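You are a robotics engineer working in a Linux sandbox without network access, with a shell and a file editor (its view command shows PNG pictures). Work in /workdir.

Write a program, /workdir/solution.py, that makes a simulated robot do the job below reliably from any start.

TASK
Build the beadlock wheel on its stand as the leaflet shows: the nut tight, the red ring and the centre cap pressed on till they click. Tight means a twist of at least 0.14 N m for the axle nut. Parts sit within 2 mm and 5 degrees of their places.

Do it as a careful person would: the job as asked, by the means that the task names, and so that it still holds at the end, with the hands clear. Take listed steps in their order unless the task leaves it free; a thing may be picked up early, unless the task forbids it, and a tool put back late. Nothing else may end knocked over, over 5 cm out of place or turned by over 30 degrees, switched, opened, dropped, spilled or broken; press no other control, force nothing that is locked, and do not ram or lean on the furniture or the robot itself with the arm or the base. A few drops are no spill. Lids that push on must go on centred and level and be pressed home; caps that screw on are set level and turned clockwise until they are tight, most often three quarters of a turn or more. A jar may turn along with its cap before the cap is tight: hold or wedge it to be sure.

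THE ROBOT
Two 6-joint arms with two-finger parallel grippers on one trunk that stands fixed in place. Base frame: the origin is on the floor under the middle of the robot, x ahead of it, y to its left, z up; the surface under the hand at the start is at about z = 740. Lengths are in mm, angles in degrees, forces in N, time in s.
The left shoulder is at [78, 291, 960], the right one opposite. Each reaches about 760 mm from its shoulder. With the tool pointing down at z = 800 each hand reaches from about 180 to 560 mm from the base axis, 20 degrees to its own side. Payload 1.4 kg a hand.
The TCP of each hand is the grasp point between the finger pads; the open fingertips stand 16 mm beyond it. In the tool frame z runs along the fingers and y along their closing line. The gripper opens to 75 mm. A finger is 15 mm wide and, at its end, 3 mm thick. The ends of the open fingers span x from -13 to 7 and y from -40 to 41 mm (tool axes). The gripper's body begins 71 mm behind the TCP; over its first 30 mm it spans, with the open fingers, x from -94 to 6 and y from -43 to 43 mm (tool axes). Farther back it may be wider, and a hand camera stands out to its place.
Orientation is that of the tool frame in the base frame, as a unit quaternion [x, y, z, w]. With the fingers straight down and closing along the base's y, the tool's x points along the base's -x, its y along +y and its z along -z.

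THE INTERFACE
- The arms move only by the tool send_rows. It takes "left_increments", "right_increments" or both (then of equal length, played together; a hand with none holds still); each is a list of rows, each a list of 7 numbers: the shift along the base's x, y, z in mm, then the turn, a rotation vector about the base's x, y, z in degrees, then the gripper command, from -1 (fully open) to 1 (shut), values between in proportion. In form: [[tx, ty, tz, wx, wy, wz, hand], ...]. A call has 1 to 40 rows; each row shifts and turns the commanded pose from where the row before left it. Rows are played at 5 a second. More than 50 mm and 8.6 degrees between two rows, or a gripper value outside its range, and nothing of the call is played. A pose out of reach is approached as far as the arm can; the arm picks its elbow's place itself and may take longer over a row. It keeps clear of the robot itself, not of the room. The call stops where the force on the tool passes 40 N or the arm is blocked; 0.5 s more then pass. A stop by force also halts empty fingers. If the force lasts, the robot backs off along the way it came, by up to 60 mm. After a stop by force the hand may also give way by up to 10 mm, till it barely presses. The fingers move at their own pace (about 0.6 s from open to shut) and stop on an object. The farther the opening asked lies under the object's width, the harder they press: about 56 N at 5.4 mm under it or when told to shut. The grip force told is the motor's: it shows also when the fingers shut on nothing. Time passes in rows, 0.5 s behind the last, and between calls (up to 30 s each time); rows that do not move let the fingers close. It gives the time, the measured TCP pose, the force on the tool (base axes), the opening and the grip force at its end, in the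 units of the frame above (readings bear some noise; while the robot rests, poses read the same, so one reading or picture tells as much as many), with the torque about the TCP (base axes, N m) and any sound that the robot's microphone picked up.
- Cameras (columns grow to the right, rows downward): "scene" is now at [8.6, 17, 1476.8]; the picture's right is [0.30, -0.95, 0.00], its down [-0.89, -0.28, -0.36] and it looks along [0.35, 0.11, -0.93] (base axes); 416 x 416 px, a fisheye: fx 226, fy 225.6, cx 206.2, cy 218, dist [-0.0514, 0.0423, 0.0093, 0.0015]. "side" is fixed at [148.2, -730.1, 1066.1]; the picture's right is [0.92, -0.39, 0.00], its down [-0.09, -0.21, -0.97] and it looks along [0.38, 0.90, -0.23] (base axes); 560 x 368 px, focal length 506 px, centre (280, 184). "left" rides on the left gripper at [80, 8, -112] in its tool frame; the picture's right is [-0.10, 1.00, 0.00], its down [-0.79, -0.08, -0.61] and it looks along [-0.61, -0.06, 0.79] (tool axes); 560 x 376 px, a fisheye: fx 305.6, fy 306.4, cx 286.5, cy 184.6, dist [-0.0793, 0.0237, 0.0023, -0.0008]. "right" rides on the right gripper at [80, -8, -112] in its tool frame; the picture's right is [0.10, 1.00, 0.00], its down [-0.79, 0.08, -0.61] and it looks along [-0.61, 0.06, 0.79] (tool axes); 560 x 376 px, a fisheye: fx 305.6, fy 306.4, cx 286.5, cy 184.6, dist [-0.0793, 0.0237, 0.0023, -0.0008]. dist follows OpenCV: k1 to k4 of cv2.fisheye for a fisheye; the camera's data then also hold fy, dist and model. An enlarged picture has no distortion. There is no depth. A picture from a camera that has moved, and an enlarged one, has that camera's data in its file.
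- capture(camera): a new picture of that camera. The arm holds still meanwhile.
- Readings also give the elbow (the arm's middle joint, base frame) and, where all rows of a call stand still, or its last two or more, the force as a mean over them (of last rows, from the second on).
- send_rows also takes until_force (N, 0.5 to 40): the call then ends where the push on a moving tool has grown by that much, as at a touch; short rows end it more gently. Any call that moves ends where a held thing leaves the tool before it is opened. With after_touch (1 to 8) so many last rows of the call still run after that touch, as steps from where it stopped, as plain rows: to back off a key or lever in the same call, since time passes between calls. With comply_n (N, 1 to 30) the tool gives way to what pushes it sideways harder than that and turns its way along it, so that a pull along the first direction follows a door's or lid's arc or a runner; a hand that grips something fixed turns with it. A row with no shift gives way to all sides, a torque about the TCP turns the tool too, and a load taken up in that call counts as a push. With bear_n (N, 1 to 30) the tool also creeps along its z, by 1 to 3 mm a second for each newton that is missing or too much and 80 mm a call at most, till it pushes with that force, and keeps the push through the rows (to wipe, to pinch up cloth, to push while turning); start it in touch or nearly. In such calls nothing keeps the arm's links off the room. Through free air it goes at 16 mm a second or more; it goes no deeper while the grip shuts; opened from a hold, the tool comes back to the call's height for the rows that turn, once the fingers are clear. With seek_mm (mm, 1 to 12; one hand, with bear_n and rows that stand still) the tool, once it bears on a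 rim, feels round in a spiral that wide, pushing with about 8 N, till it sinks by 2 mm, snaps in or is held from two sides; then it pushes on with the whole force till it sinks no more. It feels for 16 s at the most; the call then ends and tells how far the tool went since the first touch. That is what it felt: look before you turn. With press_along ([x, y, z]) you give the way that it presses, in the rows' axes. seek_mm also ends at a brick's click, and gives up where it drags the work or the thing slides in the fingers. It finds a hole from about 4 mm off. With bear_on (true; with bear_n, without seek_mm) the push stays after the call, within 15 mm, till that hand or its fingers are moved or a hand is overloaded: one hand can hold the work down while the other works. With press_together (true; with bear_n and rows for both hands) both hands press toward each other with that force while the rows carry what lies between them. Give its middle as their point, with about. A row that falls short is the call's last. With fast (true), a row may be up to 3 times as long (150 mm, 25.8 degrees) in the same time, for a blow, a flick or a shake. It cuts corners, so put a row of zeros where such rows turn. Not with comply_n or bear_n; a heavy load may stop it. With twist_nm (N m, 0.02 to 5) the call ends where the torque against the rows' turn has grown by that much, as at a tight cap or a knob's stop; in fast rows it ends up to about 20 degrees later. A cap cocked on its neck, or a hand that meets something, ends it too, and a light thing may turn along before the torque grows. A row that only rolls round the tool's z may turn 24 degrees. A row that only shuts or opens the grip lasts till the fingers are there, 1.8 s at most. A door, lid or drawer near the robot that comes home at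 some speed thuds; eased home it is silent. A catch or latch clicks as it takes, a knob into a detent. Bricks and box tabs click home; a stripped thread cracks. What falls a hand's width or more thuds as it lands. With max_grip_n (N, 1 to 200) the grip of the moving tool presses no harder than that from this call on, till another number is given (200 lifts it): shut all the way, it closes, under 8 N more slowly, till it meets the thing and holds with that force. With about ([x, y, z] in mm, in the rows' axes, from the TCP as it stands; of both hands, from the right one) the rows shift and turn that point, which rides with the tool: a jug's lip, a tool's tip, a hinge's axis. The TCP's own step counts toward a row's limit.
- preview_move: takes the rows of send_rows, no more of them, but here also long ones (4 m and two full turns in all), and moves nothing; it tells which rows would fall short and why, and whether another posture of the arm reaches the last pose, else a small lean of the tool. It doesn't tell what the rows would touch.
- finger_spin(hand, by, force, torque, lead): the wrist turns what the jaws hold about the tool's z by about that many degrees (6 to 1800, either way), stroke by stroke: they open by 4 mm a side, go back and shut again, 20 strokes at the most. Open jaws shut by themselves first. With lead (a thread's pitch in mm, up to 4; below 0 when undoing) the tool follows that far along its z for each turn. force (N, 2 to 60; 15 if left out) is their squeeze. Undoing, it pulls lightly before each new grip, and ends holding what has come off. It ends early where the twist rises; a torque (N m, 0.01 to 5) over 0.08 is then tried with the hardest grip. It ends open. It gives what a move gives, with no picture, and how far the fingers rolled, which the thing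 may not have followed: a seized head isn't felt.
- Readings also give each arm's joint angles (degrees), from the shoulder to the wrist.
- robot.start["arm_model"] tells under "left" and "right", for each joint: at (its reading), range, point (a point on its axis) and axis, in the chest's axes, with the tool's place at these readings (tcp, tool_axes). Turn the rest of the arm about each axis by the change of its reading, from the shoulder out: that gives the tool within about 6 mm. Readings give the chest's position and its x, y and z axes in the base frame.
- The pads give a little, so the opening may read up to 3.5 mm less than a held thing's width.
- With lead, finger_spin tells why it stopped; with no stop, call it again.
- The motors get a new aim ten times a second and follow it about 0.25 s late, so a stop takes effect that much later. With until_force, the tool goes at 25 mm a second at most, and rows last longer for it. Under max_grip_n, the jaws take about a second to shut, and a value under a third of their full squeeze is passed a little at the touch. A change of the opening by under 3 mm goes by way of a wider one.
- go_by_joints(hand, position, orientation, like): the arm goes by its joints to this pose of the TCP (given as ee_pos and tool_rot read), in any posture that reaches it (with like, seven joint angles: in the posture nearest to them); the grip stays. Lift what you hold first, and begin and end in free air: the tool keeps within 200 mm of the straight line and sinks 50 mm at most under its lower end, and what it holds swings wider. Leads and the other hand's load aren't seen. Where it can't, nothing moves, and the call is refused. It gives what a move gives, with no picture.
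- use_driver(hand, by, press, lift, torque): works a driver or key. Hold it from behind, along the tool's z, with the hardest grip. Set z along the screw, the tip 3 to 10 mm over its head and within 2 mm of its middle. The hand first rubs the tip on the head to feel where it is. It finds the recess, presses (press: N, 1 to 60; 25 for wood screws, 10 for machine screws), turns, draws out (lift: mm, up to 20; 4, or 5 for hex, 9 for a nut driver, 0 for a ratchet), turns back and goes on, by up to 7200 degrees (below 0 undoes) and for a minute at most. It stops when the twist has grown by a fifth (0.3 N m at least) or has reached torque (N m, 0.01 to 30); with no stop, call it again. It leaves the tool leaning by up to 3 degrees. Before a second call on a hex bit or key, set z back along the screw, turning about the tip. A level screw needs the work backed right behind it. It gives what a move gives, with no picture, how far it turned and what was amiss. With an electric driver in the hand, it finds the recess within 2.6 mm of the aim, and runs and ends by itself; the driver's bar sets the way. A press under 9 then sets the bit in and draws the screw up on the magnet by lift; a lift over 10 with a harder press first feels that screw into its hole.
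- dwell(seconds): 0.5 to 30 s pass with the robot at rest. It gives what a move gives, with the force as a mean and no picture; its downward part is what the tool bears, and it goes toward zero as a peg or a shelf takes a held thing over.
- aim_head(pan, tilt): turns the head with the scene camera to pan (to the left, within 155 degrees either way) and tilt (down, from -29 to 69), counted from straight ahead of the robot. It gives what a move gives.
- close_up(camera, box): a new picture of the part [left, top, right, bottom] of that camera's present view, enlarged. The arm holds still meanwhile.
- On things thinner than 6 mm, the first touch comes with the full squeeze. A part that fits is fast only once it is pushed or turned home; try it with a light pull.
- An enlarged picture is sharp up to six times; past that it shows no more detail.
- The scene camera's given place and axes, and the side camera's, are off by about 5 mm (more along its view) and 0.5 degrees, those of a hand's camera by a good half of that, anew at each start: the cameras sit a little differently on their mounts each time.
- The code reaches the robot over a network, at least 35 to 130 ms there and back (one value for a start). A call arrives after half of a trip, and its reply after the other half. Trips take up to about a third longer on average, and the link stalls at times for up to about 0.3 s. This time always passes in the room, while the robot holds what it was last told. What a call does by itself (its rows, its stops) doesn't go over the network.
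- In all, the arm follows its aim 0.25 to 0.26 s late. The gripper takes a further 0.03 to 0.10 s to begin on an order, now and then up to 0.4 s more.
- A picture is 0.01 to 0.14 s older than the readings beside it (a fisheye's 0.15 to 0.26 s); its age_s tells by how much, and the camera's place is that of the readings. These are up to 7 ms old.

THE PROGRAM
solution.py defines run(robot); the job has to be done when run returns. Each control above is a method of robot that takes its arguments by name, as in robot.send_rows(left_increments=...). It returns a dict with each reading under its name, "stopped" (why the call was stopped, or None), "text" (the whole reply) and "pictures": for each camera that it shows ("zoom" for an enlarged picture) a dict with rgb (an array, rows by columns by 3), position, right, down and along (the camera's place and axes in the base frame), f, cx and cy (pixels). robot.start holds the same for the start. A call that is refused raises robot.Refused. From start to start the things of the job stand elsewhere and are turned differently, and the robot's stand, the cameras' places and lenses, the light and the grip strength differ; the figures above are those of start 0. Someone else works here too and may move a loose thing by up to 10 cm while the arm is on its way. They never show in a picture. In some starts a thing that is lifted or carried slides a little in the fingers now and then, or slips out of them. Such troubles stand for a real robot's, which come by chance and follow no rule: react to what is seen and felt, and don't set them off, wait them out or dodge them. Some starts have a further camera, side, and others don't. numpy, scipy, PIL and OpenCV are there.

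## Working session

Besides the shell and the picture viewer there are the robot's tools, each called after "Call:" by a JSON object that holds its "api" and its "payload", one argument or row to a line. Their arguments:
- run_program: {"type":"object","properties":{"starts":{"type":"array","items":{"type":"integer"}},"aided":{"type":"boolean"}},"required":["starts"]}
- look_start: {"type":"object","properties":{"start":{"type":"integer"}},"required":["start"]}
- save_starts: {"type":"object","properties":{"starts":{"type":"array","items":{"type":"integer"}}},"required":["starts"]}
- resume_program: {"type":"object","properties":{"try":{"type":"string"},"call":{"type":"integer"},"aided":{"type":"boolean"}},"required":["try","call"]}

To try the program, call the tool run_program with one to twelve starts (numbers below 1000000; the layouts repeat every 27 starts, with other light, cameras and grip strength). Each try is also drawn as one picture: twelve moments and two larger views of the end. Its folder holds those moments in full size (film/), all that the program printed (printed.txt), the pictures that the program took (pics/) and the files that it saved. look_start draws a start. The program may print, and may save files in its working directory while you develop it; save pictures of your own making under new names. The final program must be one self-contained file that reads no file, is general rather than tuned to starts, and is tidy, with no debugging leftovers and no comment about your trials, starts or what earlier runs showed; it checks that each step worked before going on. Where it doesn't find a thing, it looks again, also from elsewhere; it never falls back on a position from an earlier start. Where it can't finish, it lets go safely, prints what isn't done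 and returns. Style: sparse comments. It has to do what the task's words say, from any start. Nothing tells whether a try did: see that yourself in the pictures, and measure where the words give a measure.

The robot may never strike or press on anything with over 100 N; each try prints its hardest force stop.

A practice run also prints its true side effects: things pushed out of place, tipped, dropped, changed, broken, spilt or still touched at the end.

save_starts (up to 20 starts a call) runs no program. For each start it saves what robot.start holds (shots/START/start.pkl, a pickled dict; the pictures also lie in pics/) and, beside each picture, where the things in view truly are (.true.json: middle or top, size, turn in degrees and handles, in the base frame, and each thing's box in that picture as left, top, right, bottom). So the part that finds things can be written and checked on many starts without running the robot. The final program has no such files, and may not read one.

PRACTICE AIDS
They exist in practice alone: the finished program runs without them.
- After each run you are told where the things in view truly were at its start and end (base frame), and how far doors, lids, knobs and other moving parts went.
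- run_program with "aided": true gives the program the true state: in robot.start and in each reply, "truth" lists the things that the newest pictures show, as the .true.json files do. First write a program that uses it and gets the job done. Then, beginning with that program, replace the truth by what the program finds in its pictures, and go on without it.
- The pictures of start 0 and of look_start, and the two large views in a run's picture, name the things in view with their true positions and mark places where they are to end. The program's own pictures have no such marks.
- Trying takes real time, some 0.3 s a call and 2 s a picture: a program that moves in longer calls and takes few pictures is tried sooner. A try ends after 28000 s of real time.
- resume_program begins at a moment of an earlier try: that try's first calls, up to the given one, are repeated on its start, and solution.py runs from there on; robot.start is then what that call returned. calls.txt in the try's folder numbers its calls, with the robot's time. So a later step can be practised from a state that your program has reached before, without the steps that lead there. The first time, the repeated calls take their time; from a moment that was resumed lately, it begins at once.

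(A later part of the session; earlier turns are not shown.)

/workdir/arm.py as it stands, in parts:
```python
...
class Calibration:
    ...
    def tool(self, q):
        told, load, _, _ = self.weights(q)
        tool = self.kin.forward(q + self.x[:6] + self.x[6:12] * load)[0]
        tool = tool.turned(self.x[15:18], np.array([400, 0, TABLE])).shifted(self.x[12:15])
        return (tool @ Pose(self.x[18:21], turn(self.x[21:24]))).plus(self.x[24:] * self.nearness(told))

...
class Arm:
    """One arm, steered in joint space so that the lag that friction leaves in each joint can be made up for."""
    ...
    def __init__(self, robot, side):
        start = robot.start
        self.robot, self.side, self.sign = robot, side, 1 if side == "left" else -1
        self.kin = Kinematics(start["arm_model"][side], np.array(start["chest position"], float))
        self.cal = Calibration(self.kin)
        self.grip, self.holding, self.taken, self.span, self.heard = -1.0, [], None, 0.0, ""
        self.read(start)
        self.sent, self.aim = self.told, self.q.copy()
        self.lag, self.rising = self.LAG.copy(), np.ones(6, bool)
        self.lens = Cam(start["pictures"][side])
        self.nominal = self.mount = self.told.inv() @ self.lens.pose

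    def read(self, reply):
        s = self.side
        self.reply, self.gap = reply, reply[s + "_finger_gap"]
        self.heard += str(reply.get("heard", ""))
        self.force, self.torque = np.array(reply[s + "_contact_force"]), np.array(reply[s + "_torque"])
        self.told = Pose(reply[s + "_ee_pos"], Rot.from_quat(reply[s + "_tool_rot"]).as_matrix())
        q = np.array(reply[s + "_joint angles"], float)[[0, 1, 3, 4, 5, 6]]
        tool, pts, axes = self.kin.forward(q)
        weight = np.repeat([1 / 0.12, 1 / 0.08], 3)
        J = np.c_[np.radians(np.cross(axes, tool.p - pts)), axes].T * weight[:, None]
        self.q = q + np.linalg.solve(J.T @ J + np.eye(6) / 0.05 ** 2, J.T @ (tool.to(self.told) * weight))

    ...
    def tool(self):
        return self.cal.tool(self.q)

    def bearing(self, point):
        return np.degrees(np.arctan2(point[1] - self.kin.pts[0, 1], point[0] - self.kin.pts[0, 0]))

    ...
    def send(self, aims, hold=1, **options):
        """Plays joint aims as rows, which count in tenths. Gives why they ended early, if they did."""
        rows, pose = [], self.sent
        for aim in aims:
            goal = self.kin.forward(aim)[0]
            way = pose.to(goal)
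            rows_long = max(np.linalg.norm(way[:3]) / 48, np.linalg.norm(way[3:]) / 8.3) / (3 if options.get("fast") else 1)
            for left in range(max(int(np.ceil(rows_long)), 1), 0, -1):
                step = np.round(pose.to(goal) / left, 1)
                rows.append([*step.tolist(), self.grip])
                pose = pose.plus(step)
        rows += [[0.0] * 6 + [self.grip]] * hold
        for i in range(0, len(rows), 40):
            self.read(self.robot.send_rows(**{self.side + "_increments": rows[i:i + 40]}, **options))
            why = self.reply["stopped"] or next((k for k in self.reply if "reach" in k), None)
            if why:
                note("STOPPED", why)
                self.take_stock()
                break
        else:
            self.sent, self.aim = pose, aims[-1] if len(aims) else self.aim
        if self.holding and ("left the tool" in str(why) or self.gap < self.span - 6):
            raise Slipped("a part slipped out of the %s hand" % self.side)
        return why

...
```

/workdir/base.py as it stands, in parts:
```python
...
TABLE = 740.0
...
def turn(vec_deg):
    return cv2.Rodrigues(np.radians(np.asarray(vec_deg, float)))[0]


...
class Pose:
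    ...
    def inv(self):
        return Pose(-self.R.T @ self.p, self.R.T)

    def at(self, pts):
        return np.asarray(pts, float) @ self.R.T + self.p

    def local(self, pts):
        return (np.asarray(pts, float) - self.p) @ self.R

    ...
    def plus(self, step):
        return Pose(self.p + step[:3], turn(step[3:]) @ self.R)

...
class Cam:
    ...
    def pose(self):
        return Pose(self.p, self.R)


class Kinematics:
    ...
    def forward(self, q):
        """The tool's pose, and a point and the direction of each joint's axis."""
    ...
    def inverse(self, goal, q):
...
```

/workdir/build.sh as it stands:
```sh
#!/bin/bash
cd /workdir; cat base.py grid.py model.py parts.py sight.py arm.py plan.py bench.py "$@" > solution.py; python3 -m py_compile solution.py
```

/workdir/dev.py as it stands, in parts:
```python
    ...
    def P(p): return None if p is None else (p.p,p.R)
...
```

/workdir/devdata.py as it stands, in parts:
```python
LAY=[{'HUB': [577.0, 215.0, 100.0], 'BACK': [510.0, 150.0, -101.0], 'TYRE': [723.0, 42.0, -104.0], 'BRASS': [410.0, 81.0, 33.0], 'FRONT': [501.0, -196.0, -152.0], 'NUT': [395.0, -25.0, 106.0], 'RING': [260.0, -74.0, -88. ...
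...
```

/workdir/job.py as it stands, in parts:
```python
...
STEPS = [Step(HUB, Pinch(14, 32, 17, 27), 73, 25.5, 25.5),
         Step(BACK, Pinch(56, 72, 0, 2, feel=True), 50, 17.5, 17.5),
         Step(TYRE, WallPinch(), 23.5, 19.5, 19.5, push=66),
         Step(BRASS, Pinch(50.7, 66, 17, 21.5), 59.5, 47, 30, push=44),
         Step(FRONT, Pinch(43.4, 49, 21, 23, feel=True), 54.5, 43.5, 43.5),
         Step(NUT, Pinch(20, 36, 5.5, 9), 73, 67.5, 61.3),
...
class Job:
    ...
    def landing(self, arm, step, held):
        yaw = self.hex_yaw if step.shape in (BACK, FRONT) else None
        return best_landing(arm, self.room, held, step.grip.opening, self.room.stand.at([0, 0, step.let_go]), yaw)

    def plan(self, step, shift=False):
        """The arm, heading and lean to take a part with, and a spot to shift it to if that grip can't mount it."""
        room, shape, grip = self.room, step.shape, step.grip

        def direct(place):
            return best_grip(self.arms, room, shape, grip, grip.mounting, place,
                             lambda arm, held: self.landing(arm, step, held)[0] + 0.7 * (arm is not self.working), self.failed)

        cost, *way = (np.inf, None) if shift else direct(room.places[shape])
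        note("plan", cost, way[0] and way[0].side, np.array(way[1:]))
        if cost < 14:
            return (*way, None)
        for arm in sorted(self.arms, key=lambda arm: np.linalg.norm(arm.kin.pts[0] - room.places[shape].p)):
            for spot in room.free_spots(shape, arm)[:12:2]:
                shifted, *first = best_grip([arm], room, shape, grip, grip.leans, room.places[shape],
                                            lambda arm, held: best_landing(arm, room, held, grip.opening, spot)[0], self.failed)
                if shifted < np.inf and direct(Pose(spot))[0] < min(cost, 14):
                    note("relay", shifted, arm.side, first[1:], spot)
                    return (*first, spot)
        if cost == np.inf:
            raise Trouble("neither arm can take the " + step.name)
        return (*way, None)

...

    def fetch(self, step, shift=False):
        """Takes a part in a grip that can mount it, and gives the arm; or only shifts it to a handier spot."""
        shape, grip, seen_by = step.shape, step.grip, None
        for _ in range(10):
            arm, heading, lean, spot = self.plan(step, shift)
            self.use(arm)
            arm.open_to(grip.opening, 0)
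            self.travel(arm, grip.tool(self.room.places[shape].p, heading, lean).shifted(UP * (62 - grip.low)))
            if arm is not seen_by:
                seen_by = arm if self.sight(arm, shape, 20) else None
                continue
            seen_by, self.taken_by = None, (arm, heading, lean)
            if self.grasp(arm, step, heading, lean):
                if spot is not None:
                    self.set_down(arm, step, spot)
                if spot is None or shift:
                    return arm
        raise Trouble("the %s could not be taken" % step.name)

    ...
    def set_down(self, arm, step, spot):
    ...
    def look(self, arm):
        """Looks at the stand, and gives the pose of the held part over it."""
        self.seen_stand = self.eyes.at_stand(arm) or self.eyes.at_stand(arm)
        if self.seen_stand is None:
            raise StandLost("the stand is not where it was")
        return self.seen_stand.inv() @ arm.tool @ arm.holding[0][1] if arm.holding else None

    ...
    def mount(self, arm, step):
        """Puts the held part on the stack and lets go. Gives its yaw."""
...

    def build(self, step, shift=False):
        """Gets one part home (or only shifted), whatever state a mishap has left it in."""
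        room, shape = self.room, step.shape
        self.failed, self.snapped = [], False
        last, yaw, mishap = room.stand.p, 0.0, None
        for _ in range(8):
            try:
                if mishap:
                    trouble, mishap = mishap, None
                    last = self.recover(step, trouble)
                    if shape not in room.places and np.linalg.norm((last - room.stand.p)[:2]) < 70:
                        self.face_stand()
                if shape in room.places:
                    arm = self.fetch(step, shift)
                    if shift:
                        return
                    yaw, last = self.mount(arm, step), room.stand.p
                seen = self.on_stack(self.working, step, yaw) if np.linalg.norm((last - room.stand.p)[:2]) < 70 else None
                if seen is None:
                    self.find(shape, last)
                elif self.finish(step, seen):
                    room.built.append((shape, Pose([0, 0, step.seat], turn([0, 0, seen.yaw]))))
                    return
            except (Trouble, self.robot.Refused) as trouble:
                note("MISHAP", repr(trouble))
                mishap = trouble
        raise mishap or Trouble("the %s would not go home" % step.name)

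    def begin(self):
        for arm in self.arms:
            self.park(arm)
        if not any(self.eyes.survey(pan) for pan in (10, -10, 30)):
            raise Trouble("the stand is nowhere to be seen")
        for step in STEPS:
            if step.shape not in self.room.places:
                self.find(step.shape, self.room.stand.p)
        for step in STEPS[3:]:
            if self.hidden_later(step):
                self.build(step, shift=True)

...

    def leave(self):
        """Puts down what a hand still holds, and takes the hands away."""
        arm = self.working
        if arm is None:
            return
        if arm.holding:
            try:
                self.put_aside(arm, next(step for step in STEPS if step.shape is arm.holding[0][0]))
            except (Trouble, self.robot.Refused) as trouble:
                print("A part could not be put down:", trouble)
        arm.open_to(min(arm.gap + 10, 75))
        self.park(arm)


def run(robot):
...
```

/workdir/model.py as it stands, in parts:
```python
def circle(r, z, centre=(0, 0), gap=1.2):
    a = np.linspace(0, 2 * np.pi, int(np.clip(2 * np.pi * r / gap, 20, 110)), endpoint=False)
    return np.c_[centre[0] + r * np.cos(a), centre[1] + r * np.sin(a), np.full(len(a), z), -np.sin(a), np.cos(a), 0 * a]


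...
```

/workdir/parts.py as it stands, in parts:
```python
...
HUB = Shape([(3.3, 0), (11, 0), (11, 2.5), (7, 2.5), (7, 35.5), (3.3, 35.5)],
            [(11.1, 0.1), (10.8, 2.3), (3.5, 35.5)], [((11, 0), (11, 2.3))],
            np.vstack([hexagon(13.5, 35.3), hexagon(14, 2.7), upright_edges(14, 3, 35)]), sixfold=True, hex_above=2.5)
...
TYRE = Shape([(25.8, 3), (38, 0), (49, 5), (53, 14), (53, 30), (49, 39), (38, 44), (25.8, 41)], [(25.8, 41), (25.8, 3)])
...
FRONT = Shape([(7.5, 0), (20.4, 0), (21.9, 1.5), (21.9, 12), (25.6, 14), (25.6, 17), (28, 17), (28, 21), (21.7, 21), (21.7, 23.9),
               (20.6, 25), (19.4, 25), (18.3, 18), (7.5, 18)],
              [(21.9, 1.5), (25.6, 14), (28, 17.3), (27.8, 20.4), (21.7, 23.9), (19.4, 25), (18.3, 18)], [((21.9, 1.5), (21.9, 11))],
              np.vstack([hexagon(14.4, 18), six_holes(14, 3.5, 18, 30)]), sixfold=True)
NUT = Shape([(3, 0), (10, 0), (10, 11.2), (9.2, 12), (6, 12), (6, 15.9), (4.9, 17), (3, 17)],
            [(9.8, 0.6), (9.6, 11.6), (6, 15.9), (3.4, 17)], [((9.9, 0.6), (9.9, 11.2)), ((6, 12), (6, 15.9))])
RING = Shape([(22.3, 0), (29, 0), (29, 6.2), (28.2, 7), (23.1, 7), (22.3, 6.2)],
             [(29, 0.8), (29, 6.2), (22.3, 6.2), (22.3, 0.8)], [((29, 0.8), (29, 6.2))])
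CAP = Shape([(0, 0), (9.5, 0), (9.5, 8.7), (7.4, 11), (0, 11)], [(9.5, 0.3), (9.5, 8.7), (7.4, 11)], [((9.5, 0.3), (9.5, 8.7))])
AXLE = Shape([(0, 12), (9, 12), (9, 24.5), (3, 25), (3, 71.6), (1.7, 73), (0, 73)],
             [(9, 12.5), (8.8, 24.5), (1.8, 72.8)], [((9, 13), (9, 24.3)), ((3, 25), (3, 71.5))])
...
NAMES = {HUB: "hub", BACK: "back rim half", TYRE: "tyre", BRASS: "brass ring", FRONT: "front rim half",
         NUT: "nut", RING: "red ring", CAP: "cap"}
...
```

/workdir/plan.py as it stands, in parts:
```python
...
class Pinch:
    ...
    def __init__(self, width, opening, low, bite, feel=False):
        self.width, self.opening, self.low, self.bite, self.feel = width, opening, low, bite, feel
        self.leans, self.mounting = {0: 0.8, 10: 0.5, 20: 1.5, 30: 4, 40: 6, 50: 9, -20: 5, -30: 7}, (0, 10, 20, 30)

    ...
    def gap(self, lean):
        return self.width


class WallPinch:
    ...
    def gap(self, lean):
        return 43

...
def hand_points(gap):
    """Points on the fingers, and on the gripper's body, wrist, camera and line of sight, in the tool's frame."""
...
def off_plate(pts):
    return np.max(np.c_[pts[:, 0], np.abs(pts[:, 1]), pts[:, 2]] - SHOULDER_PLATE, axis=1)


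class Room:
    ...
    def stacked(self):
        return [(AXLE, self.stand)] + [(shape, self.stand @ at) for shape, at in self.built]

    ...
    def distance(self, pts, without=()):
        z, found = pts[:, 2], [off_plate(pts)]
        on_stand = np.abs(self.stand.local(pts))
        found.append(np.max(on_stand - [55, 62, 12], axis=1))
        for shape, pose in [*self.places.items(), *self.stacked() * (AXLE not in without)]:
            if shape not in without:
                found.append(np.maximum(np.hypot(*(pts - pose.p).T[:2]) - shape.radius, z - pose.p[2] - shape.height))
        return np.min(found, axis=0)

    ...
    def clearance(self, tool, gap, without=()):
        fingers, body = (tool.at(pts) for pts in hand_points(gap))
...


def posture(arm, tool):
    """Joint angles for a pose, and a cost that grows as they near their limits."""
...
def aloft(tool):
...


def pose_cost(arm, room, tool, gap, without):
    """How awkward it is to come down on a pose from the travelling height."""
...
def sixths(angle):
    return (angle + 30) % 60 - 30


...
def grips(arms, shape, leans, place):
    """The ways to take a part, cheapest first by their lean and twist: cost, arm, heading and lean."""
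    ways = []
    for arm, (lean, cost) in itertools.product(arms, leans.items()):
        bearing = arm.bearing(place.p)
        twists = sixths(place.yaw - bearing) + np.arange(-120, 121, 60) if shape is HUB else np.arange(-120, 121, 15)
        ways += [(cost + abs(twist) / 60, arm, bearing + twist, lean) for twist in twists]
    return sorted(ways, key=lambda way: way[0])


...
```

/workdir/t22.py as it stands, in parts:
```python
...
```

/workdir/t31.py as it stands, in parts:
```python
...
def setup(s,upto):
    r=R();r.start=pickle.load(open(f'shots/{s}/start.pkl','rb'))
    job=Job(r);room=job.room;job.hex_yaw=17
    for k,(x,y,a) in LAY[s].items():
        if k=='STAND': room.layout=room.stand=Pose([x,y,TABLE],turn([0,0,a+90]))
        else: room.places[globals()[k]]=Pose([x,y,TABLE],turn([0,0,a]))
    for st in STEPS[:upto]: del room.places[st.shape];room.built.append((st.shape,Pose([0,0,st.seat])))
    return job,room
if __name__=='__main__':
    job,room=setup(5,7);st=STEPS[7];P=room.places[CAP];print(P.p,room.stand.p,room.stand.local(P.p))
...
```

```bash
cd /workdir && cat > t33.py <<'EOF'
exec(open('t31.py').read().split("if __name__")[0])
for upto in (0,7):
    job,room=setup(5,upto);st=STEPS[7];P=room.places[CAP];print({NAMES[k]:v.p[:2] for k,v in room.places.items()})
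    arm=job.arms[1]
    for lean in (40,43,45,47,50,55):
        T=[st.grip.tool(P.p,arm.bearing(P.p)+d,lean) for d in range(-10,41,5)]
        print(lean,np.array([posture(arm,t)[1] for t in T]).round(0),np.array([posture(arm,aloft(t))[1] for t in T]).round(0),np.array([room.clearance(t,36,(CAP,)) for t in T]).round(0))
print(arm.kin.lim)
EOF
python3 t33.py
```

```text
{'hub': array([503., 232.]), 'back rim half': array([594., 261.]), 'tyre': array([683., 131.]), 'brass ring': array([417.,  64.]), 'front rim half': array([500., -88.]), 'nut': array([426., -51.]), 'red ring': array([338., -73.]), 'cap': array([663.,  -3.])}
40 [inf inf inf inf inf inf inf inf inf inf inf] [inf inf inf inf inf inf inf inf inf inf inf] [12. 12. 12. 12. 11. 13. 15. 19. 30. 29. 21.]
43 [inf 15. 14. 15. inf inf inf inf inf inf inf] [inf inf inf inf inf inf inf inf inf inf inf] [ 6.  6.  6.  6.  6.  6.  6. 19. 26. 26. 15.]
45 [ 9.  8.  8.  8.  9. 11. 17. inf inf inf inf] [inf inf inf inf inf inf inf inf inf inf inf] [ 0.  0.  0.  0.  0.  0.  4. 19. 21. 21. 11.]
47 [ 6.  5.  5.  5.  6.  7.  9. 14. inf inf inf] [14. 12. 11. 12. 14. inf inf inf inf inf inf] [-6. -6. -6. -6. -6. -6.  4. 16. 16. 16.  7.]
50 [ 4.  3.  3.  3.  4.  4.  5.  7. 10. inf inf] [ 6.  5.  5.  5.  6.  7.  9. 17. inf inf inf] [-15. -15. -15. -15. -15. -11.   4.   9.   9.   9.   2.]
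55 [ 2.  2.  2.  2.  2.  2.  3.  3.  5.  7. 17.] [ 3.  2.  2.  2.  3.  3.  4.  5.  7. 14. inf] [-17. -22. -20. -17. -22. -11.  -5.  -5.  -5.  -5.  -7.]
{'cap': array([663.,  -3.])}
40 [inf inf inf inf inf inf inf inf inf inf inf] [inf inf inf inf inf inf inf inf inf inf inf] [-1. -1. -1. -1. -1.  1.  6. 12. 14. 18. 21.]
43 [inf 15. 14. 15. inf inf inf inf inf inf inf] [inf inf inf inf inf inf inf inf inf inf inf] [-4. -4. -4. -4. -4.  1.  7. 10. 14. 19. 15.]
45 [ 9.  8.  8.  8.  9. 11. 17. inf inf inf inf] [inf inf inf inf inf inf inf inf inf inf inf] [-7. -7. -7. -7. -5.  1.  7. 10. 15. 20. 11.]
47 [ 6.  5.  5.  5.  6.  7.  9. 14. inf inf inf] [14. 12. 11. 12. 14. inf inf inf inf inf inf] [-9. -9. -9. -9. -5.  1.  6. 10. 16. 16.  7.]
50 [ 4.  3.  3.  3.  4.  4.  5.  7. 10. inf inf] [ 6.  5.  5.  5.  6.  7.  9. 17. inf inf inf] [-12. -12. -12. -10.  -5.   2.   6.   9.   9.   9.   2.]
55 [ 2.  2.  2.  2.  2.  2.  3.  3.  5.  7. 17.] [ 3.  2.  2.  2.  3.  3.  4.  5.  7. 14. inf] [-19. -19. -16. -11.  -5.  -5.  -5.  -5.  -5.  -5.  -7.]
[[-148.  173.]
 [ -88.  118.]
 [  16.  175.]
 [ -88.   88.]
 [   2.  178.]
 [-118.  118.]]
```

```bash
cd /workdir && python3 - <<'EOF'
s=open('job.py').read()
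s=s.replace('''    def plan(self, step, shift=False):''','''    def plan(self, step):''')
s=s.replace('''(np.inf, None) if shift else direct(''','''direct(''')
s=s.replace('''    def fetch(self, step, shift=False):
        """Takes a part in a grip that can mount it, and gives the arm; or only shifts it to a handier spot."""''','''    def fetch(self, step):
        """Takes a part in a grip that can mount it, and gives the arm."""''')
s=s.replace("self.plan(step, shift)","self.plan(step)")
s=s.replace('''                if spot is not None:
                    self.set_down(arm, step, spot)
                if spot is None or shift:
                    return arm
''','''                if spot is None:
                    return arm
                self.set_down(arm, step, spot)
''')
s=s.replace('''    def build(self, step, shift=False):
        """Gets one part home (or only shifted), whatever state a mishap has left it in."""''','''    def build(self, step):
        """Gets one part home, whatever state a mishap has left it in."""''')
s=s.replace('''                    arm = self.fetch(step, shift)
                    if shift:
                        return
                    yaw, last = self.mount(arm, step), room.stand.p
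''','''                    yaw, last = self.mount(self.fetch(step), step), room.stand.p
''')
a=s.index("        for step in STEPS[3:]:");b=s.index("    def leave(")
s=s[:a]+"\n"+s[b:]
open('job.py','w').write(s)
s=open('plan.py').read()
s=s.replace("40: 6, 50: 9, -20: 5","40: 6, 45: 8, 50: 9, 52: 10, -20: 5")
s=s.replace('''        twists = sixths(place.yaw - bearing) + np.arange(-120, 121, 60) if shape is HUB else np.arange(-120, 121, 15)
''','''        twists = np.arange(-120, 121, 15) if cost < 6 else np.arange(-60, 61, 5)
        if shape is HUB:
            twists = sixths(place.yaw - bearing) + np.arange(-120, 121, 60)
''')
open('plan.py','w').write(s)
EOF
(python3 t22.py 5 8 9 10 > v/1.txt 2>&1 &) ; python3 t22.py 23 25 26 0 > v/2.txt 2>&1; sleep 10; cat v/1.txt v/2.txt; ./build.sh dev.py job.py
```

```text
5 l30/5     l30/0     l-45/75   l30/0     l30/0     l30/0     [l30:100] l30/0     r50/19>410,-71 15s
8 r20/71    l30/0>498,53 r-45/75   r20/0     r20/0     r45/25>410,-70 [r30:140] r20/0     r20/0     21s
9 l45/-20>498,264 r30/-15   l-45/75   l20/0     r30/30    r30/14    [l10:180] l20/0     l20/0     15s
10 l20/2     l20/75    l-45/30   l20/0     l30/0     l30/0     [l10:200] l30/0     l45/25>390,40 18s
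23 l-20/43>498,264 l20/0     l-45/75   l20/0     l20/0     r40/0>286,52 [l10:180] l30/15    r30/0     19s
25 l30/12    r20/0     r-45/60   l30/-30   r10/0     r40/20>374,35 [r10:200] r10/0     r10/-15   19s
26 r30/11    r40/0>286,52 l-45/45   l20/0     l30/0     l20/0     [l10:180] l20/0     l20/-15   22s
0 l30/-10   l30/-15   l-45/90   l30/0     r30/30    r30/0     [r30:120] l30/-29   l30/0     14s
```

Call:
{"api": "run_program", "payload": {
  "starts": [32,40]
}}

```text
start 32: the program crashed; ended at 8 s after 12 calls; force stops 0; side effects: none; picture: runs/031_start32/film.png
truly, at the start (base frame, mm): hexagon hub middle [503.0, 232.0, 758.0], turned -3.0 degrees; back rim half middle [594.0, 261.0, 748.0], turned 93.0 degrees; brass weight ring middle [417.0, 64.0, 753.0], turned 85.0 degrees; crawler tyre middle [683.0, 131.0, 762.0], turned -61.0 degrees; front rim half middle [500.0, -88.0, 753.0], turned -143.0 degrees; axle nut middle [426.0, -51.0, 748.0], turned -120.0 degrees; beadlock ring middle [338.0, -73.0, 743.0], turned 176.0 degrees; centre cap middle [663.0, -3.0, 745.0], turned -168.0 degrees; printed bumper middle [272.0, -180.0, 749.0], turned -51.0 degrees; brown mailer left inner wall middle [179.0, -248.0, 741.0], turned to -0.0 degrees (shut 90.0, open 0.0); brown mailer left wall top middle [157.0, -270.0, 741.0], turned to -0.0 degrees (shut 90.0, open 0.0); wheel stand middle [552.0, 35.0, 776.0], turned -135.0 degrees; brown mailer left outer wall middle [134.0, -293.0, 741.0], turned to -0.0 degrees (shut 90.0, open 0.0); brown mailer left back ear middle [183.0, -356.0, 741.0], turned to 0.0 degrees (shut 90.0, open 0.0); brown mailer left lid wing middle [233.0, -420.0, 741.0], turned to 0.0 degrees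 (shut 90.0, open 0.0); wheel leaflet middle [699.0, -232.0, 873.0], turned -123.0 degrees
truly, at the end (base frame, mm): hexagon hub middle [503.0, 232.0, 758.0], turned -3.0 degrees; back rim half middle [594.0, 261.0, 748.0], turned 93.0 degrees; brass weight ring middle [417.0, 64.0, 753.0], turned 85.0 degrees; crawler tyre middle [683.0, 131.0, 762.0], turned -61.0 degrees; front rim half middle [500.0, -88.0, 753.0], turned -143.0 degrees; axle nut middle [426.0, -51.0, 748.0], turned -120.0 degrees; beadlock ring middle [338.0, -73.0, 743.0], turned 176.0 degrees; centre cap middle [663.0, -3.0, 745.0], turned -168.0 degrees; brown mailer left back ear middle [183.0, -356.0, 741.0], turned to 0.0 degrees (shut 90.0, open 0.0); brown mailer left lid wing middle [233.0, -420.0, 741.0], turned to 0.0 degrees (shut 90.0, open 0.0); brown mailer left wall top middle [157.0, -270.0, 741.0], turned to -0.0 degrees (shut 90.0, open 0.0); brown mailer left outer wall middle [134.0, -293.0, 741.0], turned to -0.0 degrees (shut 90.0, open 0.0); brown mailer left inner wall middle [179.0, -248.0, 741.0], turned to -0.0 degrees (shut 90.0, open 0.0); brown mailer back wall middle [108.0, -433.0, 741.0], turned to -0.0 degrees (shut 90.0, open 0.0); printed bumper middle [272.0, -180.0, 749.0], turned -51.0 degrees; brown mailer lid middle [164.0, -489.0, 741.0], turned to -0.0 degrees (shut 90.0, open 0.0)
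truly, parts that move: brown mailer left inner wall turns from 90 (shut) to 0 (open) degrees: -0 at the start, -0 to -0 on the way, -0 at the end; brown mailer left wall top turns from 90 (shut) to 0 (open) degrees: -0 at the start, -0 to -0 on the way, -0 at the end; brown mailer left outer wall turns from 90 (shut) to 0 (open) degrees: -0 at the start, -0 to -0 on the way, -0 at the end; brown mailer left back ear turns from 90 (shut) to 0 (open) degrees: 0 at the start, 0 to 0 on the way, 0 at the end; brown mailer left lid wing turns from 90 (shut) to 0 (open) degrees: 0 at the start, 0 to 0 on the way, 0 at the end; brown mailer back wall turns from 90 (shut) to 0 (open) degrees: -0 at the start, -0 to -0 on the way, -0 at the end; brown mailer lid turns from 90 (shut) to 0 (open) degrees: -0 at the start, -0 to -0 on the way, -0 at the end
Traceback (most recent call last):
  File "solution.py", line 1846, in run
    job.build(todo[0])
    ~~~~~~~~~^^^^^^^^^
  File "solution.py", line 1805, in build
    yaw, last = self.mount(self.fetch(step), step), room.stand.p
                           ~~~~~~~~~~^^^^^^
  File "solution.py", line 1440, in fetch
    self.use(arm)
    ~~~~~~~~^^^^^
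  File "solution.py", line 1358, in use
    arm.open_to(75, 0)
    ~~~~~~~~~~~^^^^^^^
  File "solution.py", line 860, in open_to
    self.send([], hold, **options)
    ~~~~~~~~~^^^^^^^^^^^^^^^^^^^^^
  File "solution.py", line 761, in send
    return why
           ^^^
UnboundLocalError: cannot access local variable 'why' where it is not associated with a value

start 40: the program crashed; ended at 8 s after 12 calls; force stops 0; side effects: none; picture: runs/031_start40/film.png
truly, at the start (base frame, mm): hexagon hub middle [209.0, -135.0, 758.0], turned 57.0 degrees; back rim half middle [477.0, 163.0, 748.0], turned 47.0 degrees; brass weight ring middle [528.0, -81.0, 753.0], turned 79.0 degrees; crawler tyre middle [615.0, 14.0, 762.0], turned -163.0 degrees; front rim half middle [392.0, -193.0, 753.0], turned 35.0 degrees; axle nut middle [415.0, 125.0, 748.0], turned -81.0 degrees; beadlock ring middle [280.0, 8.0, 743.0], turned 49.0 degrees; centre cap middle [313.0, 112.0, 745.0], turned -76.0 degrees; wheel leaflet middle [560.0, -321.0, 873.0], turned -131.0 degrees; wheel stand middle [410.0, -35.0, 776.0], turned -135.0 degrees; printed bumper middle [131.0, -251.0, 749.0], turned -51.0 degrees
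truly, at the end (base frame, mm): hexagon hub middle [209.0, -135.0, 758.0], turned 57.0 degrees; back rim half middle [477.0, 163.0, 748.0], turned 47.0 degrees; brass weight ring middle [528.0, -81.0, 753.0], turned 79.0 degrees; crawler tyre middle [615.0, 14.0, 762.0], turned -163.0 degrees; front rim half middle [392.0, -193.0, 753.0], turned 35.0 degrees; axle nut middle [415.0, 125.0, 748.0], turned -81.0 degrees; beadlock ring middle [280.0, 8.0, 743.0], turned 49.0 degrees; centre cap middle [313.0, 112.0, 745.0], turned -76.0 degrees; printed bumper middle [131.0, -251.0, 749.0], turned -51.0 degrees; door lever middle [467.0, 483.0, 1021.0], turned to -0.0 degrees (shut 0.0, open 40.0); brown mailer left lid wing middle [92.0, -490.0, 741.0], turned to 0.0 degrees (shut 90.0, open 0.0); door middle [263.0, 687.0, 999.0], turned to 0.0 degrees (shut 0.0, open 100.0); wheel leaflet middle [560.0, -321.0, 873.0], turned -131.0 degrees; brown mailer lid middle [22.0, -560.0, 741.0], turned to -0.0 degrees (shut 90.0, open 0.0); brown mailer back wall middle [-33.0, -504.0, 741.0], turned to -0.0 degrees (shut 90.0, open 0.0); brown mailer tuck flap middle [75.0, -613.0, 741.0], turned to -0.0 degrees (shut 90.0, open 0.0)
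truly, parts that move: door lever turns from 0 (shut) to 40 (open) degrees: -0 at the start, -0 to -0 on the way, -0 at the end; door turns from 0 (shut) to 100 (open) degrees: 0 at the start, 0 to 0 on the way, 0 at the end; brown mailer lid turns from 90 (shut) to 0 (open) degrees: -0 at the start, -0 to -0 on the way, -0 at the end; brown mailer back wall turns from 90 (shut) to 0 (open) degrees: -0 at the start, -0 to -0 on the way, -0 at the end; brown mailer tuck flap turns from 90 (shut) to 0 (open) degrees: -0 at the start, -0 to -0 on the way, -0 at the end; brown mailer left lid wing turns from 90 (shut) to 0 (open) degrees: 0 at the start, 0 to 0 on the way, 0 at the end
Traceback (most recent call last):
  File "solution.py", line 1846, in run
    job.build(todo[0])
    ~~~~~~~~~^^^^^^^^^
  File "solution.py", line 1805, in build
    yaw, last = self.mount(self.fetch(step), step), room.stand.p
                           ~~~~~~~~~~^^^^^^
  File "solution.py", line 1440, in fetch
    self.use(arm)
    ~~~~~~~~^^^^^
  File "solution.py", line 1358, in use
    arm.open_to(75, 0)
    ~~~~~~~~~~~^^^^^^^
  File "solution.py", line 860, in open_to
    self.send([], hold, **options)
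    ~~~~~~~~~^^^^^^^^^^^^^^^^^^^^^
  File "solution.py", line 761, in send
    return why
           ^^^
UnboundLocalError: cannot access local variable 'why' where it is not associated with a value
```

```bash
cd /workdir && python3 - <<'EOF'
s=open('arm.py').read()
s=s.replace("        rows, pose = [], self.sent\n","        rows, pose, why = [], self.sent, None\n")
open('arm.py','w').write(s)
EOF
cat > mock.py <<'EOF'
"""Offline stand-in: ideal arms, ideal eyes, crude parts. Checks logic, reach and clearance. usage: mock.py mode layouts..."""
from util import *
from devdata import LAY
import traceback
exec(open('job.py').read())
V=os.environ.get('V')
def note(*a):
    if V or a[0] in('MISHAP',): print('     ',*[round(float(x),2) if isinstance(x,(float,np.floating)) else x for x in a])
class timed:
    def __new__(c,r): return r
    report=staticmethod(lambda:'')
Arm.LAG=Arm.LAG*0;Arm.STIFFNESS=Arm.STIFFNESS*30
ST={s.shape:s for s in STEPS}
class World:
    class Refused(Exception): pass
    def __init__(w,s,mode,rng):
        w.start=pickle.load(open(f'shots/{s}/start.pkl','rb'));w.parts={};w.rng=rng;w.mode=mode
        off=rng.normal(0,6,3)*[1,1,0]
        for k,(x,y,a) in LAY[s].items():
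            P=Pose(np.array([x,y,TABLE])+off,turn([0,0,a+90*(k=='STAND')]))
            if k=='STAND': w.stand=P
            else: w.parts[globals()[k]]=P
        w.on=[];w.held={};w.kin={};w.q={};w.cmd={};w.gap={};w.rows=0;w.calls=0;w.pics=0;w.heard=None;w.snapped=set();w.nut=67.5;w.worst={};w.moved=set()
        for sd in('left','right'):
            w.kin[sd]=Kinematics(w.start['arm_model'][sd],np.array(w.start['chest position']));w.q[sd]=np.array(w.start[sd+'_joint angles'])[[0,1,3,4,5,6]];w.gap[sd]=75.
            w.cmd[sd]=Pose(w.start[sd+'_ee_pos'],Rot.from_quat(w.start[sd+'_tool_rot']).as_matrix())
    def tool(w,sd): return w.kin[sd].forward(w.q[sd])[0]
    def reply(w,stopped=None):
        r=dict(stopped=stopped,time=w.rows/5+w.calls*.6,text='')
        for sd in w.q:
            T=w.tool(sd);tw=0.06+max(0,61.4-w.nut)*.6*(w.held.get(sd,(0,))[0] is NUT)
            r.update({sd+'_ee_pos':T.p.tolist(),sd+'_tool_rot':Rot.from_matrix(T.R).as_quat().tolist(),sd+'_finger_gap':w.gap[sd],sd+'_contact_force':[0,0,0],sd+'_torque':[0,0,tw],sd+'_joint angles':np.insert(w.q[sd],2,0).tolist()})
        if w.heard: r['heard']=w.heard;w.heard=None
        return r
    def go_by_joints(w,hand,**k): w.cmd[hand]=w.tool(hand);return w.reply()
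    def drop(w,sd,scatter=0):
        sh,_=w.held.pop(sd);P=w.parts[sh];L=w.stand.local(P.p)
        if np.hypot(*L[:2])<3 and L[2]<ST[sh].mouth+(30 if scatter else 0):
            z=w.nut if sh is NUT else ST[sh].seat
            if 'stuck' in w.mode and sh not in w.moved and sh is not NUT and sh is not HUB: z=ST[sh].seat+4 if ST[sh].push is not None else ST[sh].mouth;w.moved.add(sh);w.snapped.discard(sh)
            w.parts[sh]=Pose(w.stand.at([0,0,z]),turn([0,0,P.yaw]))
            if sh not in w.on: w.on.append(sh)
        else:
            if not scatter and L[2]>3: print('   LET FALL',NAMES[sh],L)
            w.parts[sh]=Pose([*P.p[:2],TABLE],turn([0,0,P.yaw]))
            if scatter: w.shove(sh,scatter)
            if sh in w.on: w.on.remove(sh)
    def shove(w,sh,d):
        P=w.parts[sh]
        for i in range(500):
            a=w.rng.uniform(0,360);p=P.p+turn([0,0,a])@[d*w.rng.uniform(.7,1)+i*.3,0,0];L=w.stand.local(p)
            if -200<L[0]<135 and np.abs(L[:2]).max()>62+sh.radius+10 and all(np.linalg.norm((p-o.p)[:2])>k.radius+sh.radius+20 for k,o in w.parts.items() if k is not sh): break
        w.parts[sh]=Pose(p,turn([0,0,a]))
    def send_rows(w,fast=False,max_grip_n=None,**k):
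        (key,rows),=k.items();sd=key.split('_')[0];w.calls+=1;assert 0<len(rows)<=40
        for r in rows:
            w.rows+=1;r=np.array(r);m=3 if fast else 1
            if np.linalg.norm(r[:3])>50*m or np.linalg.norm(r[3:6])>8.6*m or abs(r[6])>1: raise w.Refused('row %s'%r)
            w.cmd[sd]=w.cmd[sd].plus(r[:6]);q=w.kin[sd].inverse(w.cmd[sd],w.q[sd])
            if q is None: print('   SHORT',sd,w.cmd[sd].p,w.q[sd])
            else: w.q[sd]=q
            T=w.tool(sd);want=(1-r[6])*37.6
            if sd in w.held:
                sh,rel=w.held[sd];P=T@rel
                if sh is NUT and sh in w.on: w.nut+=((P.yaw-w.parts[sh].yaw+180)%360-180)/360;P=Pose(w.stand.at([0,0,w.nut]),P.R)
                w.parts[sh]=P;L=w.stand.local(P.p)
                if sh in(RING,CAP) and np.hypot(*L[:2])<2 and L[2]<ST[sh].seat+3 and sh not in w.snapped and 'stuck' not in w.mode: w.snapped.add(sh);w.heard='snap'
                if want>w.gap[sd]+1: w.drop(sd)
                elif 'slip' in w.mode and L[2]>30 and sh not in w.on and w.rng.random()<.004: w.drop(sd,25);w.gap[sd]=0;return w.reply('the held thing left the tool')
            if sd not in w.held:
                for sh,P in w.parts.items():
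                    L=P.local(T.p);wd=ST[sh].grip.gap(0)-1;pad=P.local(T.at([0,0,13]))
                    if want<wd<w.gap[sd] and (sh not in w.on or sh is w.on[-1]) and (np.hypot(*L[:2])<14 and pad[2]<sh.height if sh is not TYRE else 25<np.hypot(*L[:2])<60 and L[2]<45): w.held[sd]=(sh,T.inv()@P);want=wd;break
                    if sh in w.on and np.hypot(*L[:2])<14 and pad[2]<sh.height+4 and ST[sh].push is not None and abs(w.gap[sd]-ST[sh].push)<1:
                        w.parts[sh]=Pose(w.stand.at([0,0,ST[sh].seat]),P.R)
                        if sh in(RING,CAP) and sh not in w.snapped: w.snapped.add(sh);w.heard='snap'
                    if 'move' in w.mode and sh not in w.moved and sh not in w.on and np.linalg.norm(L[:2])<60 and L[2]>100 and sh is w.target: w.moved.add(sh);w.shove(sh,100)
                w.gap[sd]=want
            f,b=(T.at(p) for p in hand_points(w.gap[sd]));b=b[:-3];hp=np.vstack([f,b]);ds={'plate':off_plate(hp).min(),'table':b[:,2].min()-TABLE,'stand':np.max(np.abs(w.stand.local(hp))-[55,62,12],axis=1).min()}
            for sh,P in [*w.parts.items(),(AXLE,w.stand)]:
                pts=b if (sh is w.target or sh in w.on or sh is AXLE) else hp
                if sd in w.held and sh is not w.held[sd][0] and sh not in w.on and sh is not AXLE: k,H=w.held[sd][0],w.parts[w.held[sd][0]];pts=np.vstack([pts,H.at(circle(k.radius,0,gap=15)[:,:3])])
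                ds[NAMES.get(sh,'axle')]=np.maximum(np.hypot(*(pts-P.p).T[:2])-sh.radius,pts[:,2]-P.p[2]-sh.height).min()
            o='left' if sd=='right' else 'right';ds['other']=np.linalg.norm(T.p-w.tool(o).p)-170
            for k,d in ds.items():
                if d<4: key=(NAMES.get(w.target),k);w.worst[key]=round(min(w.worst.get(key,99),d))
        return w.reply()
class FakeEyes(Eyes):
    def survey(e,pan):
        w=e.robot;e.room.layout=e.room.stand=e.mat=w.stand
        e.room.places={k:Pose(P.p+w.rng.normal(0,3,3)*[1,1,0],P.R) for k,P in w.parts.items() if not('miss' in w.mode and w.rng.random()<.3)};return True
    def snap(e,*a): e.robot.pics+=1
    def fit_fingers(e,arm): return True
    def anchor(e,arm): e.anchored.append(arm);return True
    def fix(e,arm): e.robot.pics+=1
    def locate(e,arm,shape,pose,reach): P=e.robot.parts[shape];e.robot.pics+=1;return P if np.linalg.norm(P.p-pose.p)<reach+3 else None
    def look_round(e,arm,shape,point): P=e.robot.parts[shape];e.robot.pics+=1;return P if np.linalg.norm(P.p-point)<105 and shape not in e.robot.on else None
    def in_grip(e,arm,shape,pose): arm.taken=arm.tool.inv()@e.robot.parts[shape];arm.holding=[(shape,arm.taken)]
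    def in_hand(e,*a,**k): return 1
    def at_stand(e,arm): e.robot.pics+=1;return e.robot.stand
Eyes=FakeEyes
def on_stack(job,arm,step,yaw=0):
    w=job.robot;job.look(arm)
    if step.shape not in w.on: return None
    if step.shape is HUB: job.hex_yaw=w.parts[HUB].yaw
    return w.stand.inv()@w.parts[step.shape]
Job.on_stack=on_stack;Job.nut_height=lambda job,*a:job.robot.nut
_b=Job.build
def build(job,step): job.robot.target=step.shape;return _b(job,step)
Job.build=build
if __name__=='__main__':
    for s in map(int,sys.argv[2:]):
        w=World(s%27,sys.argv[1],np.random.default_rng(s));w.target=None;t=time.time()
        try: run(w)
        except Exception: traceback.print_exc()
        print(s,len(w.on),'nut %.2f'%w.nut,len(w.snapped),'rows',w.rows,'calls',w.calls,'pics',w.pics,w.worst,'%.0fs'%(time.time()-t),flush=True)
EOF
export OMP_NUM_THREADS=1; (python3 mock.py plain 5 > v/1.txt 2>&1 &) ; python3 mock.py stuck 2 > v/2.txt 2>&1; sleep 10; cat v/1.txt v/2.txt
```

```text
    lag [ 0.    0.02 -0.03  0.04 -0.01 -0.01] [ 1  1  1 -1  1  1]
    lag [-0.01  0.01 -0.02  0.01  0.    0.02] [ 1  1  1 -1  1  1]
    lag [ 0.01  0.   -0.01  0.04  0.01 -0.01] [ 1  1  1 -1  1  1]
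    lag [-0.    0.02 -0.03  0.01 -0.   -0.  ] [ 1  1  1 -1  1  1]
    lag [-0.01 -0.06  0.09 -0.11  0.01  0.02] [ 1  1  1 -1  1  1]
    lag [-0.  0. -0.  0. -0. -0.] [ 1  1  1 -1  1  1]
    lag [-0.01  0.01  0.02 -0.03 -0.03  0.03] [ 1  1  1 -1  1  1]
    lag [-0.   -0.01  0.03 -0.03 -0.02 -0.04] [ 1  1  1 -1  1  1]
    lag [ 0.   -0.04  0.06 -0.05 -0.01 -0.04] [ 1  1  1 -1  1  1]
    lag [-0.   -0.02  0.02 -0.03  0.01  0.05] [ 1  1  1 -1  1  1]
    lag [-0.01  0.03 -0.06  0.07 -0.03 -0.04] [ 1  1  1 -1  1  1]
    lag [ 0.    0.01 -0.02  0.01  0.02  0.05] [ 1  1  1 -1  1  1]
    lag [ 0.02  0.04 -0.07  0.09  0.04 -0.03] [ 1  1  1 -1  1  1]
    lag [-0.02  0.03 -0.05  0.05 -0.06 -0.05] [ 1  1  1 -1  1  1]
    lag [ 0.01 -0.   -0.01  0.03  0.06  0.04] [ 1  1  1 -1  1  1]
    lag [ 0.    0.   -0.01  0.    0.    0.  ] [ 1  1  1 -1  1  1]
      MISHAP Trouble('neither arm can take the front rim half')
      MISHAP Trouble('neither arm can take the front rim half')
      MISHAP Trouble('neither arm can take the front rim half')
      MISHAP Trouble('neither arm can take the front rim half')
      MISHAP Trouble('neither arm can take the front rim half')
      MISHAP Trouble('neither arm can take the front rim half')
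      MISHAP Trouble('neither arm can take the front rim half')
Not done: front rim half, nut, red ring, cap (neither arm can take the front rim half).
2 5 nut 67.50 0 rows 810 calls 157 pics 70 {} 396s
```

```bash
cd /workdir && sed -i 's/^class timed:/import util;util.note=note\nclass timed:/' mock.py; echo; grep -v lag v/1.txt; ps aux | grep mock | head -3; cat > t34.py <<'EOF'
exec(open('t31.py').read().split("if __name__")[0])
job,room=setup(2,4);st=STEPS[4];room.places[FRONT]=P=Pose(room.stand.at([0,0,54.5]));arm=job.arms[0]
T=st.grip.tool(P.p,arm.bearing(P.p),10);print(posture(arm,T)[1],room.clearance(T,49,(FRONT,AXLE)),pose_cost(arm,room,T,49,(FRONT,AXLE)),job.landing(arm,st,T.inv()@P))
EOF
python3 t34.py
```

```text
agent     6123  0.0  0.0   4320  2592 ?        S    01:39   0:00 grep mock
0.5284111098535385 66.5 0.7315261606210851 (inf, None)
```

```bash
cd /workdir && pkill -f mock.py; python3 - <<'EOF'
s=open('plan.py').read()
s=s.replace('''        for shape, pose in [*self.places.items(), *self.stacked() * (AXLE not in without)]:
            if shape not in without:
''','''        for shape, pose in [*self.places.items(), *self.stacked()]:
            if shape not in without and not (AXLE in without and pose.p[2] > TABLE + 5):
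''')
open('plan.py','w').write(s)
EOF
export OMP_NUM_THREADS=1; V=1 timeout 100 python3 -u mock.py plain 5 2>&1 | grep -v "lag" | cut -c1-150 | awk 'NR<12 || NR>95' | head -80
```

```text
      ===== hub 0.0 
      plan 7.43 left [-3. 30.]
      plan 6.74 left [-3. 30.]
      above [ 0.02 -0.   -0.03 -0.02 -0.04  0.04]
      down [ 0.   -0.   -0.03 -0.02  0.06 -0.06] [0 0 0]
      gap 13 14 [ 0.   -0.   -0.03 -0.02  0.06 -0.06] [0 0 0]
       rehearse [ 0.02 -0.03  0.  ] 0.02
       try [-0.04  0.05 69.8 ] 0.02 [0 0 0] 
       deeper [-0.04  0.05 64.  ] 0.02 [0 0 0] 
      lowered [0 0 0]
      pressed [-0.54 -0.09 24.69] 0.15 [0 0 0]
      plan 10.95 left [-44.82  30.  ]
      plan 10.95 left [-44.82  30.  ]
      above [-0.07  0.04 -0.03  0.01  0.01 -0.01]
      down [ 0.13 -0.06  0.07  0.01  0.01 -0.01] [0 0 0]
      gap 0.0 43.4 [ 0.13 -0.06  0.07  0.01  0.01 -0.01] [0 0 0]
      MISHAP Trouble('the front rim half could not be taken')
      RECOVER [334.83  26.86 740.  ] 49.0
      plan 11.22 left [-119.82   30.  ]
      plan 11.22 left [-119.82   30.  ]
      above [-0.03 -0.01 -0.03  0.    0.03  0.03]
      down [ 0.06 -0.1   0.07  0.   -0.07  0.03] [0 0 0]
      gap 0.0 43.4 [ 0.06 -0.1   0.07  0.   -0.07  0.03] [0 0 0]
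      plan 11.33 left [-74.82  30.  ]
      plan 11.33 left [-74.82  30.  ]
      above [ 0.06  0.   -0.03 -0.01  0.03  0.01]
      down [ 0.06 -0.1   0.17 -0.01 -0.07  0.01] [0 0 0]
      gap 0.0 43.4 [ 0.06 -0.1   0.17 -0.01 -0.07  0.01] [0 0 0]
      plan 12.7 right [124.96  30.  ]
      plan 12.0 right [124.96  30.  ]
      above [-0.02  0.02  0.07 -0.    0.04 -0.  ]
      down [ 0.07  0.11  0.17 -0.    0.04 -0.  ] [0 0 0]
      gap 0.0 43.4 [ 0.07  0.11  0.17 -0.    0.04 -0.  ] [0 0 0]
      plan 13.71 left [45.18 30.  ]
      plan 13.01 left [45.18 30.  ]
      above [ 0.06 -0.05  0.07  0.02 -0.01 -0.03]
      down [ 0.05 -0.04  0.17  0.02 -0.11 -0.03] [0 0 0]
      gap 0.0 43.4 [ 0.05 -0.04  0.17  0.02 -0.11 -0.03] [0 0 0]
      plan 13.95 left [-44.82  30.  ]
      plan 13.95 left [-44.82  30.  ]
      above [-0.07  0.04 -0.03  0.01  0.01  0.04]
      down [ 0.13 -0.06  0.17  0.01  0.01  0.04] [0 0 0]
      gap 0.0 43.4 [ 0.13 -0.06  0.17  0.01  0.01  0.04] [0 0 0]
      MISHAP Trouble('the front rim half could not be taken')
      RECOVER [334.83  26.86 740.  ] 49.0
      plan 14.22 left [-119.82   30.  ]
      relay 1.48 left [np.float64(-44.82379484593515), 10] [441.12 133.12 740.  ]
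      plan 14.22 left [-119.82   30.  ]
      relay 1.48 left [np.float64(-44.82379484593515), 10] [441.12 133.12 740.  ]
      above [ 0.01 -0.04  0.01  0.02 -0.02  0.04]
      down [ 0.1  -0.02  0.12  0.02 -0.02 -0.06] [0 0 0]
      gap 42.4 43.4 [ 0.1  -0.02  0.12  0.02 -0.02 -0.06] [0 0 0]
      plan 7.87 left [ 6.36 30.  ]
      plan 7.87 left [ 6.36 30.  ]
      above [-0.07  0.07  0.07  0.03 -0.03 -0.03]
      down [ 0.13 -0.03  0.17  0.03 -0.03 -0.03] [0 0 0]
      gap 0.0 43.4 [ 0.13 -0.03  0.17  0.03 -0.03 -0.03] [0 0 0]
      plan 10.87 left [ 6.36 30.  ]
      plan 10.87 left [ 6.36 30.  ]
      above [ 0.03 -0.03 -0.03  0.03 -0.03 -0.03]
      down [ 0.13 -0.03  0.17 -0.07 -0.03 -0.03] [0 0 0]
      gap 0.0 43.4 [ 0.13 -0.03  0.17 -0.07 -0.03 -0.03] [0 0 0]
      plan 13.87 left [ 6.36 30.  ]
```

```bash
cd /workdir && sed -i 's/np.hypot(\*L\[:2\])<14 and pad\[2\]<sh.height if/np.hypot(*pad[:2])<16 and pad[2]<sh.height+6 if/; s/sh in w.on and np.hypot(\*L\[:2\])<14 and pad\[2\]<sh.height+4/sh in w.on and np.hypot(*pad[:2])<16 and pad[2]<sh.height+8/' mock.py; export OMP_NUM_THREADS=1; (timeout 200 python3 -u mock.py plain 5 13 > v/1.txt 2>&1 &) ; timeout 200 python3 -u mock.py stuck 2 > v/2.txt 2>&1; sleep 30; cat v/1.txt v/2.txt
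```

```text
The wheel is built.
5 8 nut 60.96 2 rows 1962 calls 338 pics 92 {} 59s
The wheel is built.
13 8 nut 61.00 2 rows 1770 calls 279 pics 92 {} 52s
   LET FALL red ring [-4.72  1.63 58.51]
      MISHAP Trouble('neither arm can take the red ring')
      MISHAP Trouble('neither arm can take the red ring')
      MISHAP Trouble('neither arm can take the red ring')
      MISHAP Trouble('neither arm can take the red ring')
```

```bash
cd /workdir && sed -i 's/Arm.STIFFNESS\*30/Arm.STIFFNESS*300/' mock.py; ./build.sh dev.py job.py; export OMP_NUM_THREADS=1; (for s in $(seq 0 26); do timeout 400 python3 -u mock.py move,slip,miss $s; done > v/1.txt 2>&1 &)
```

```text
(no output)
```

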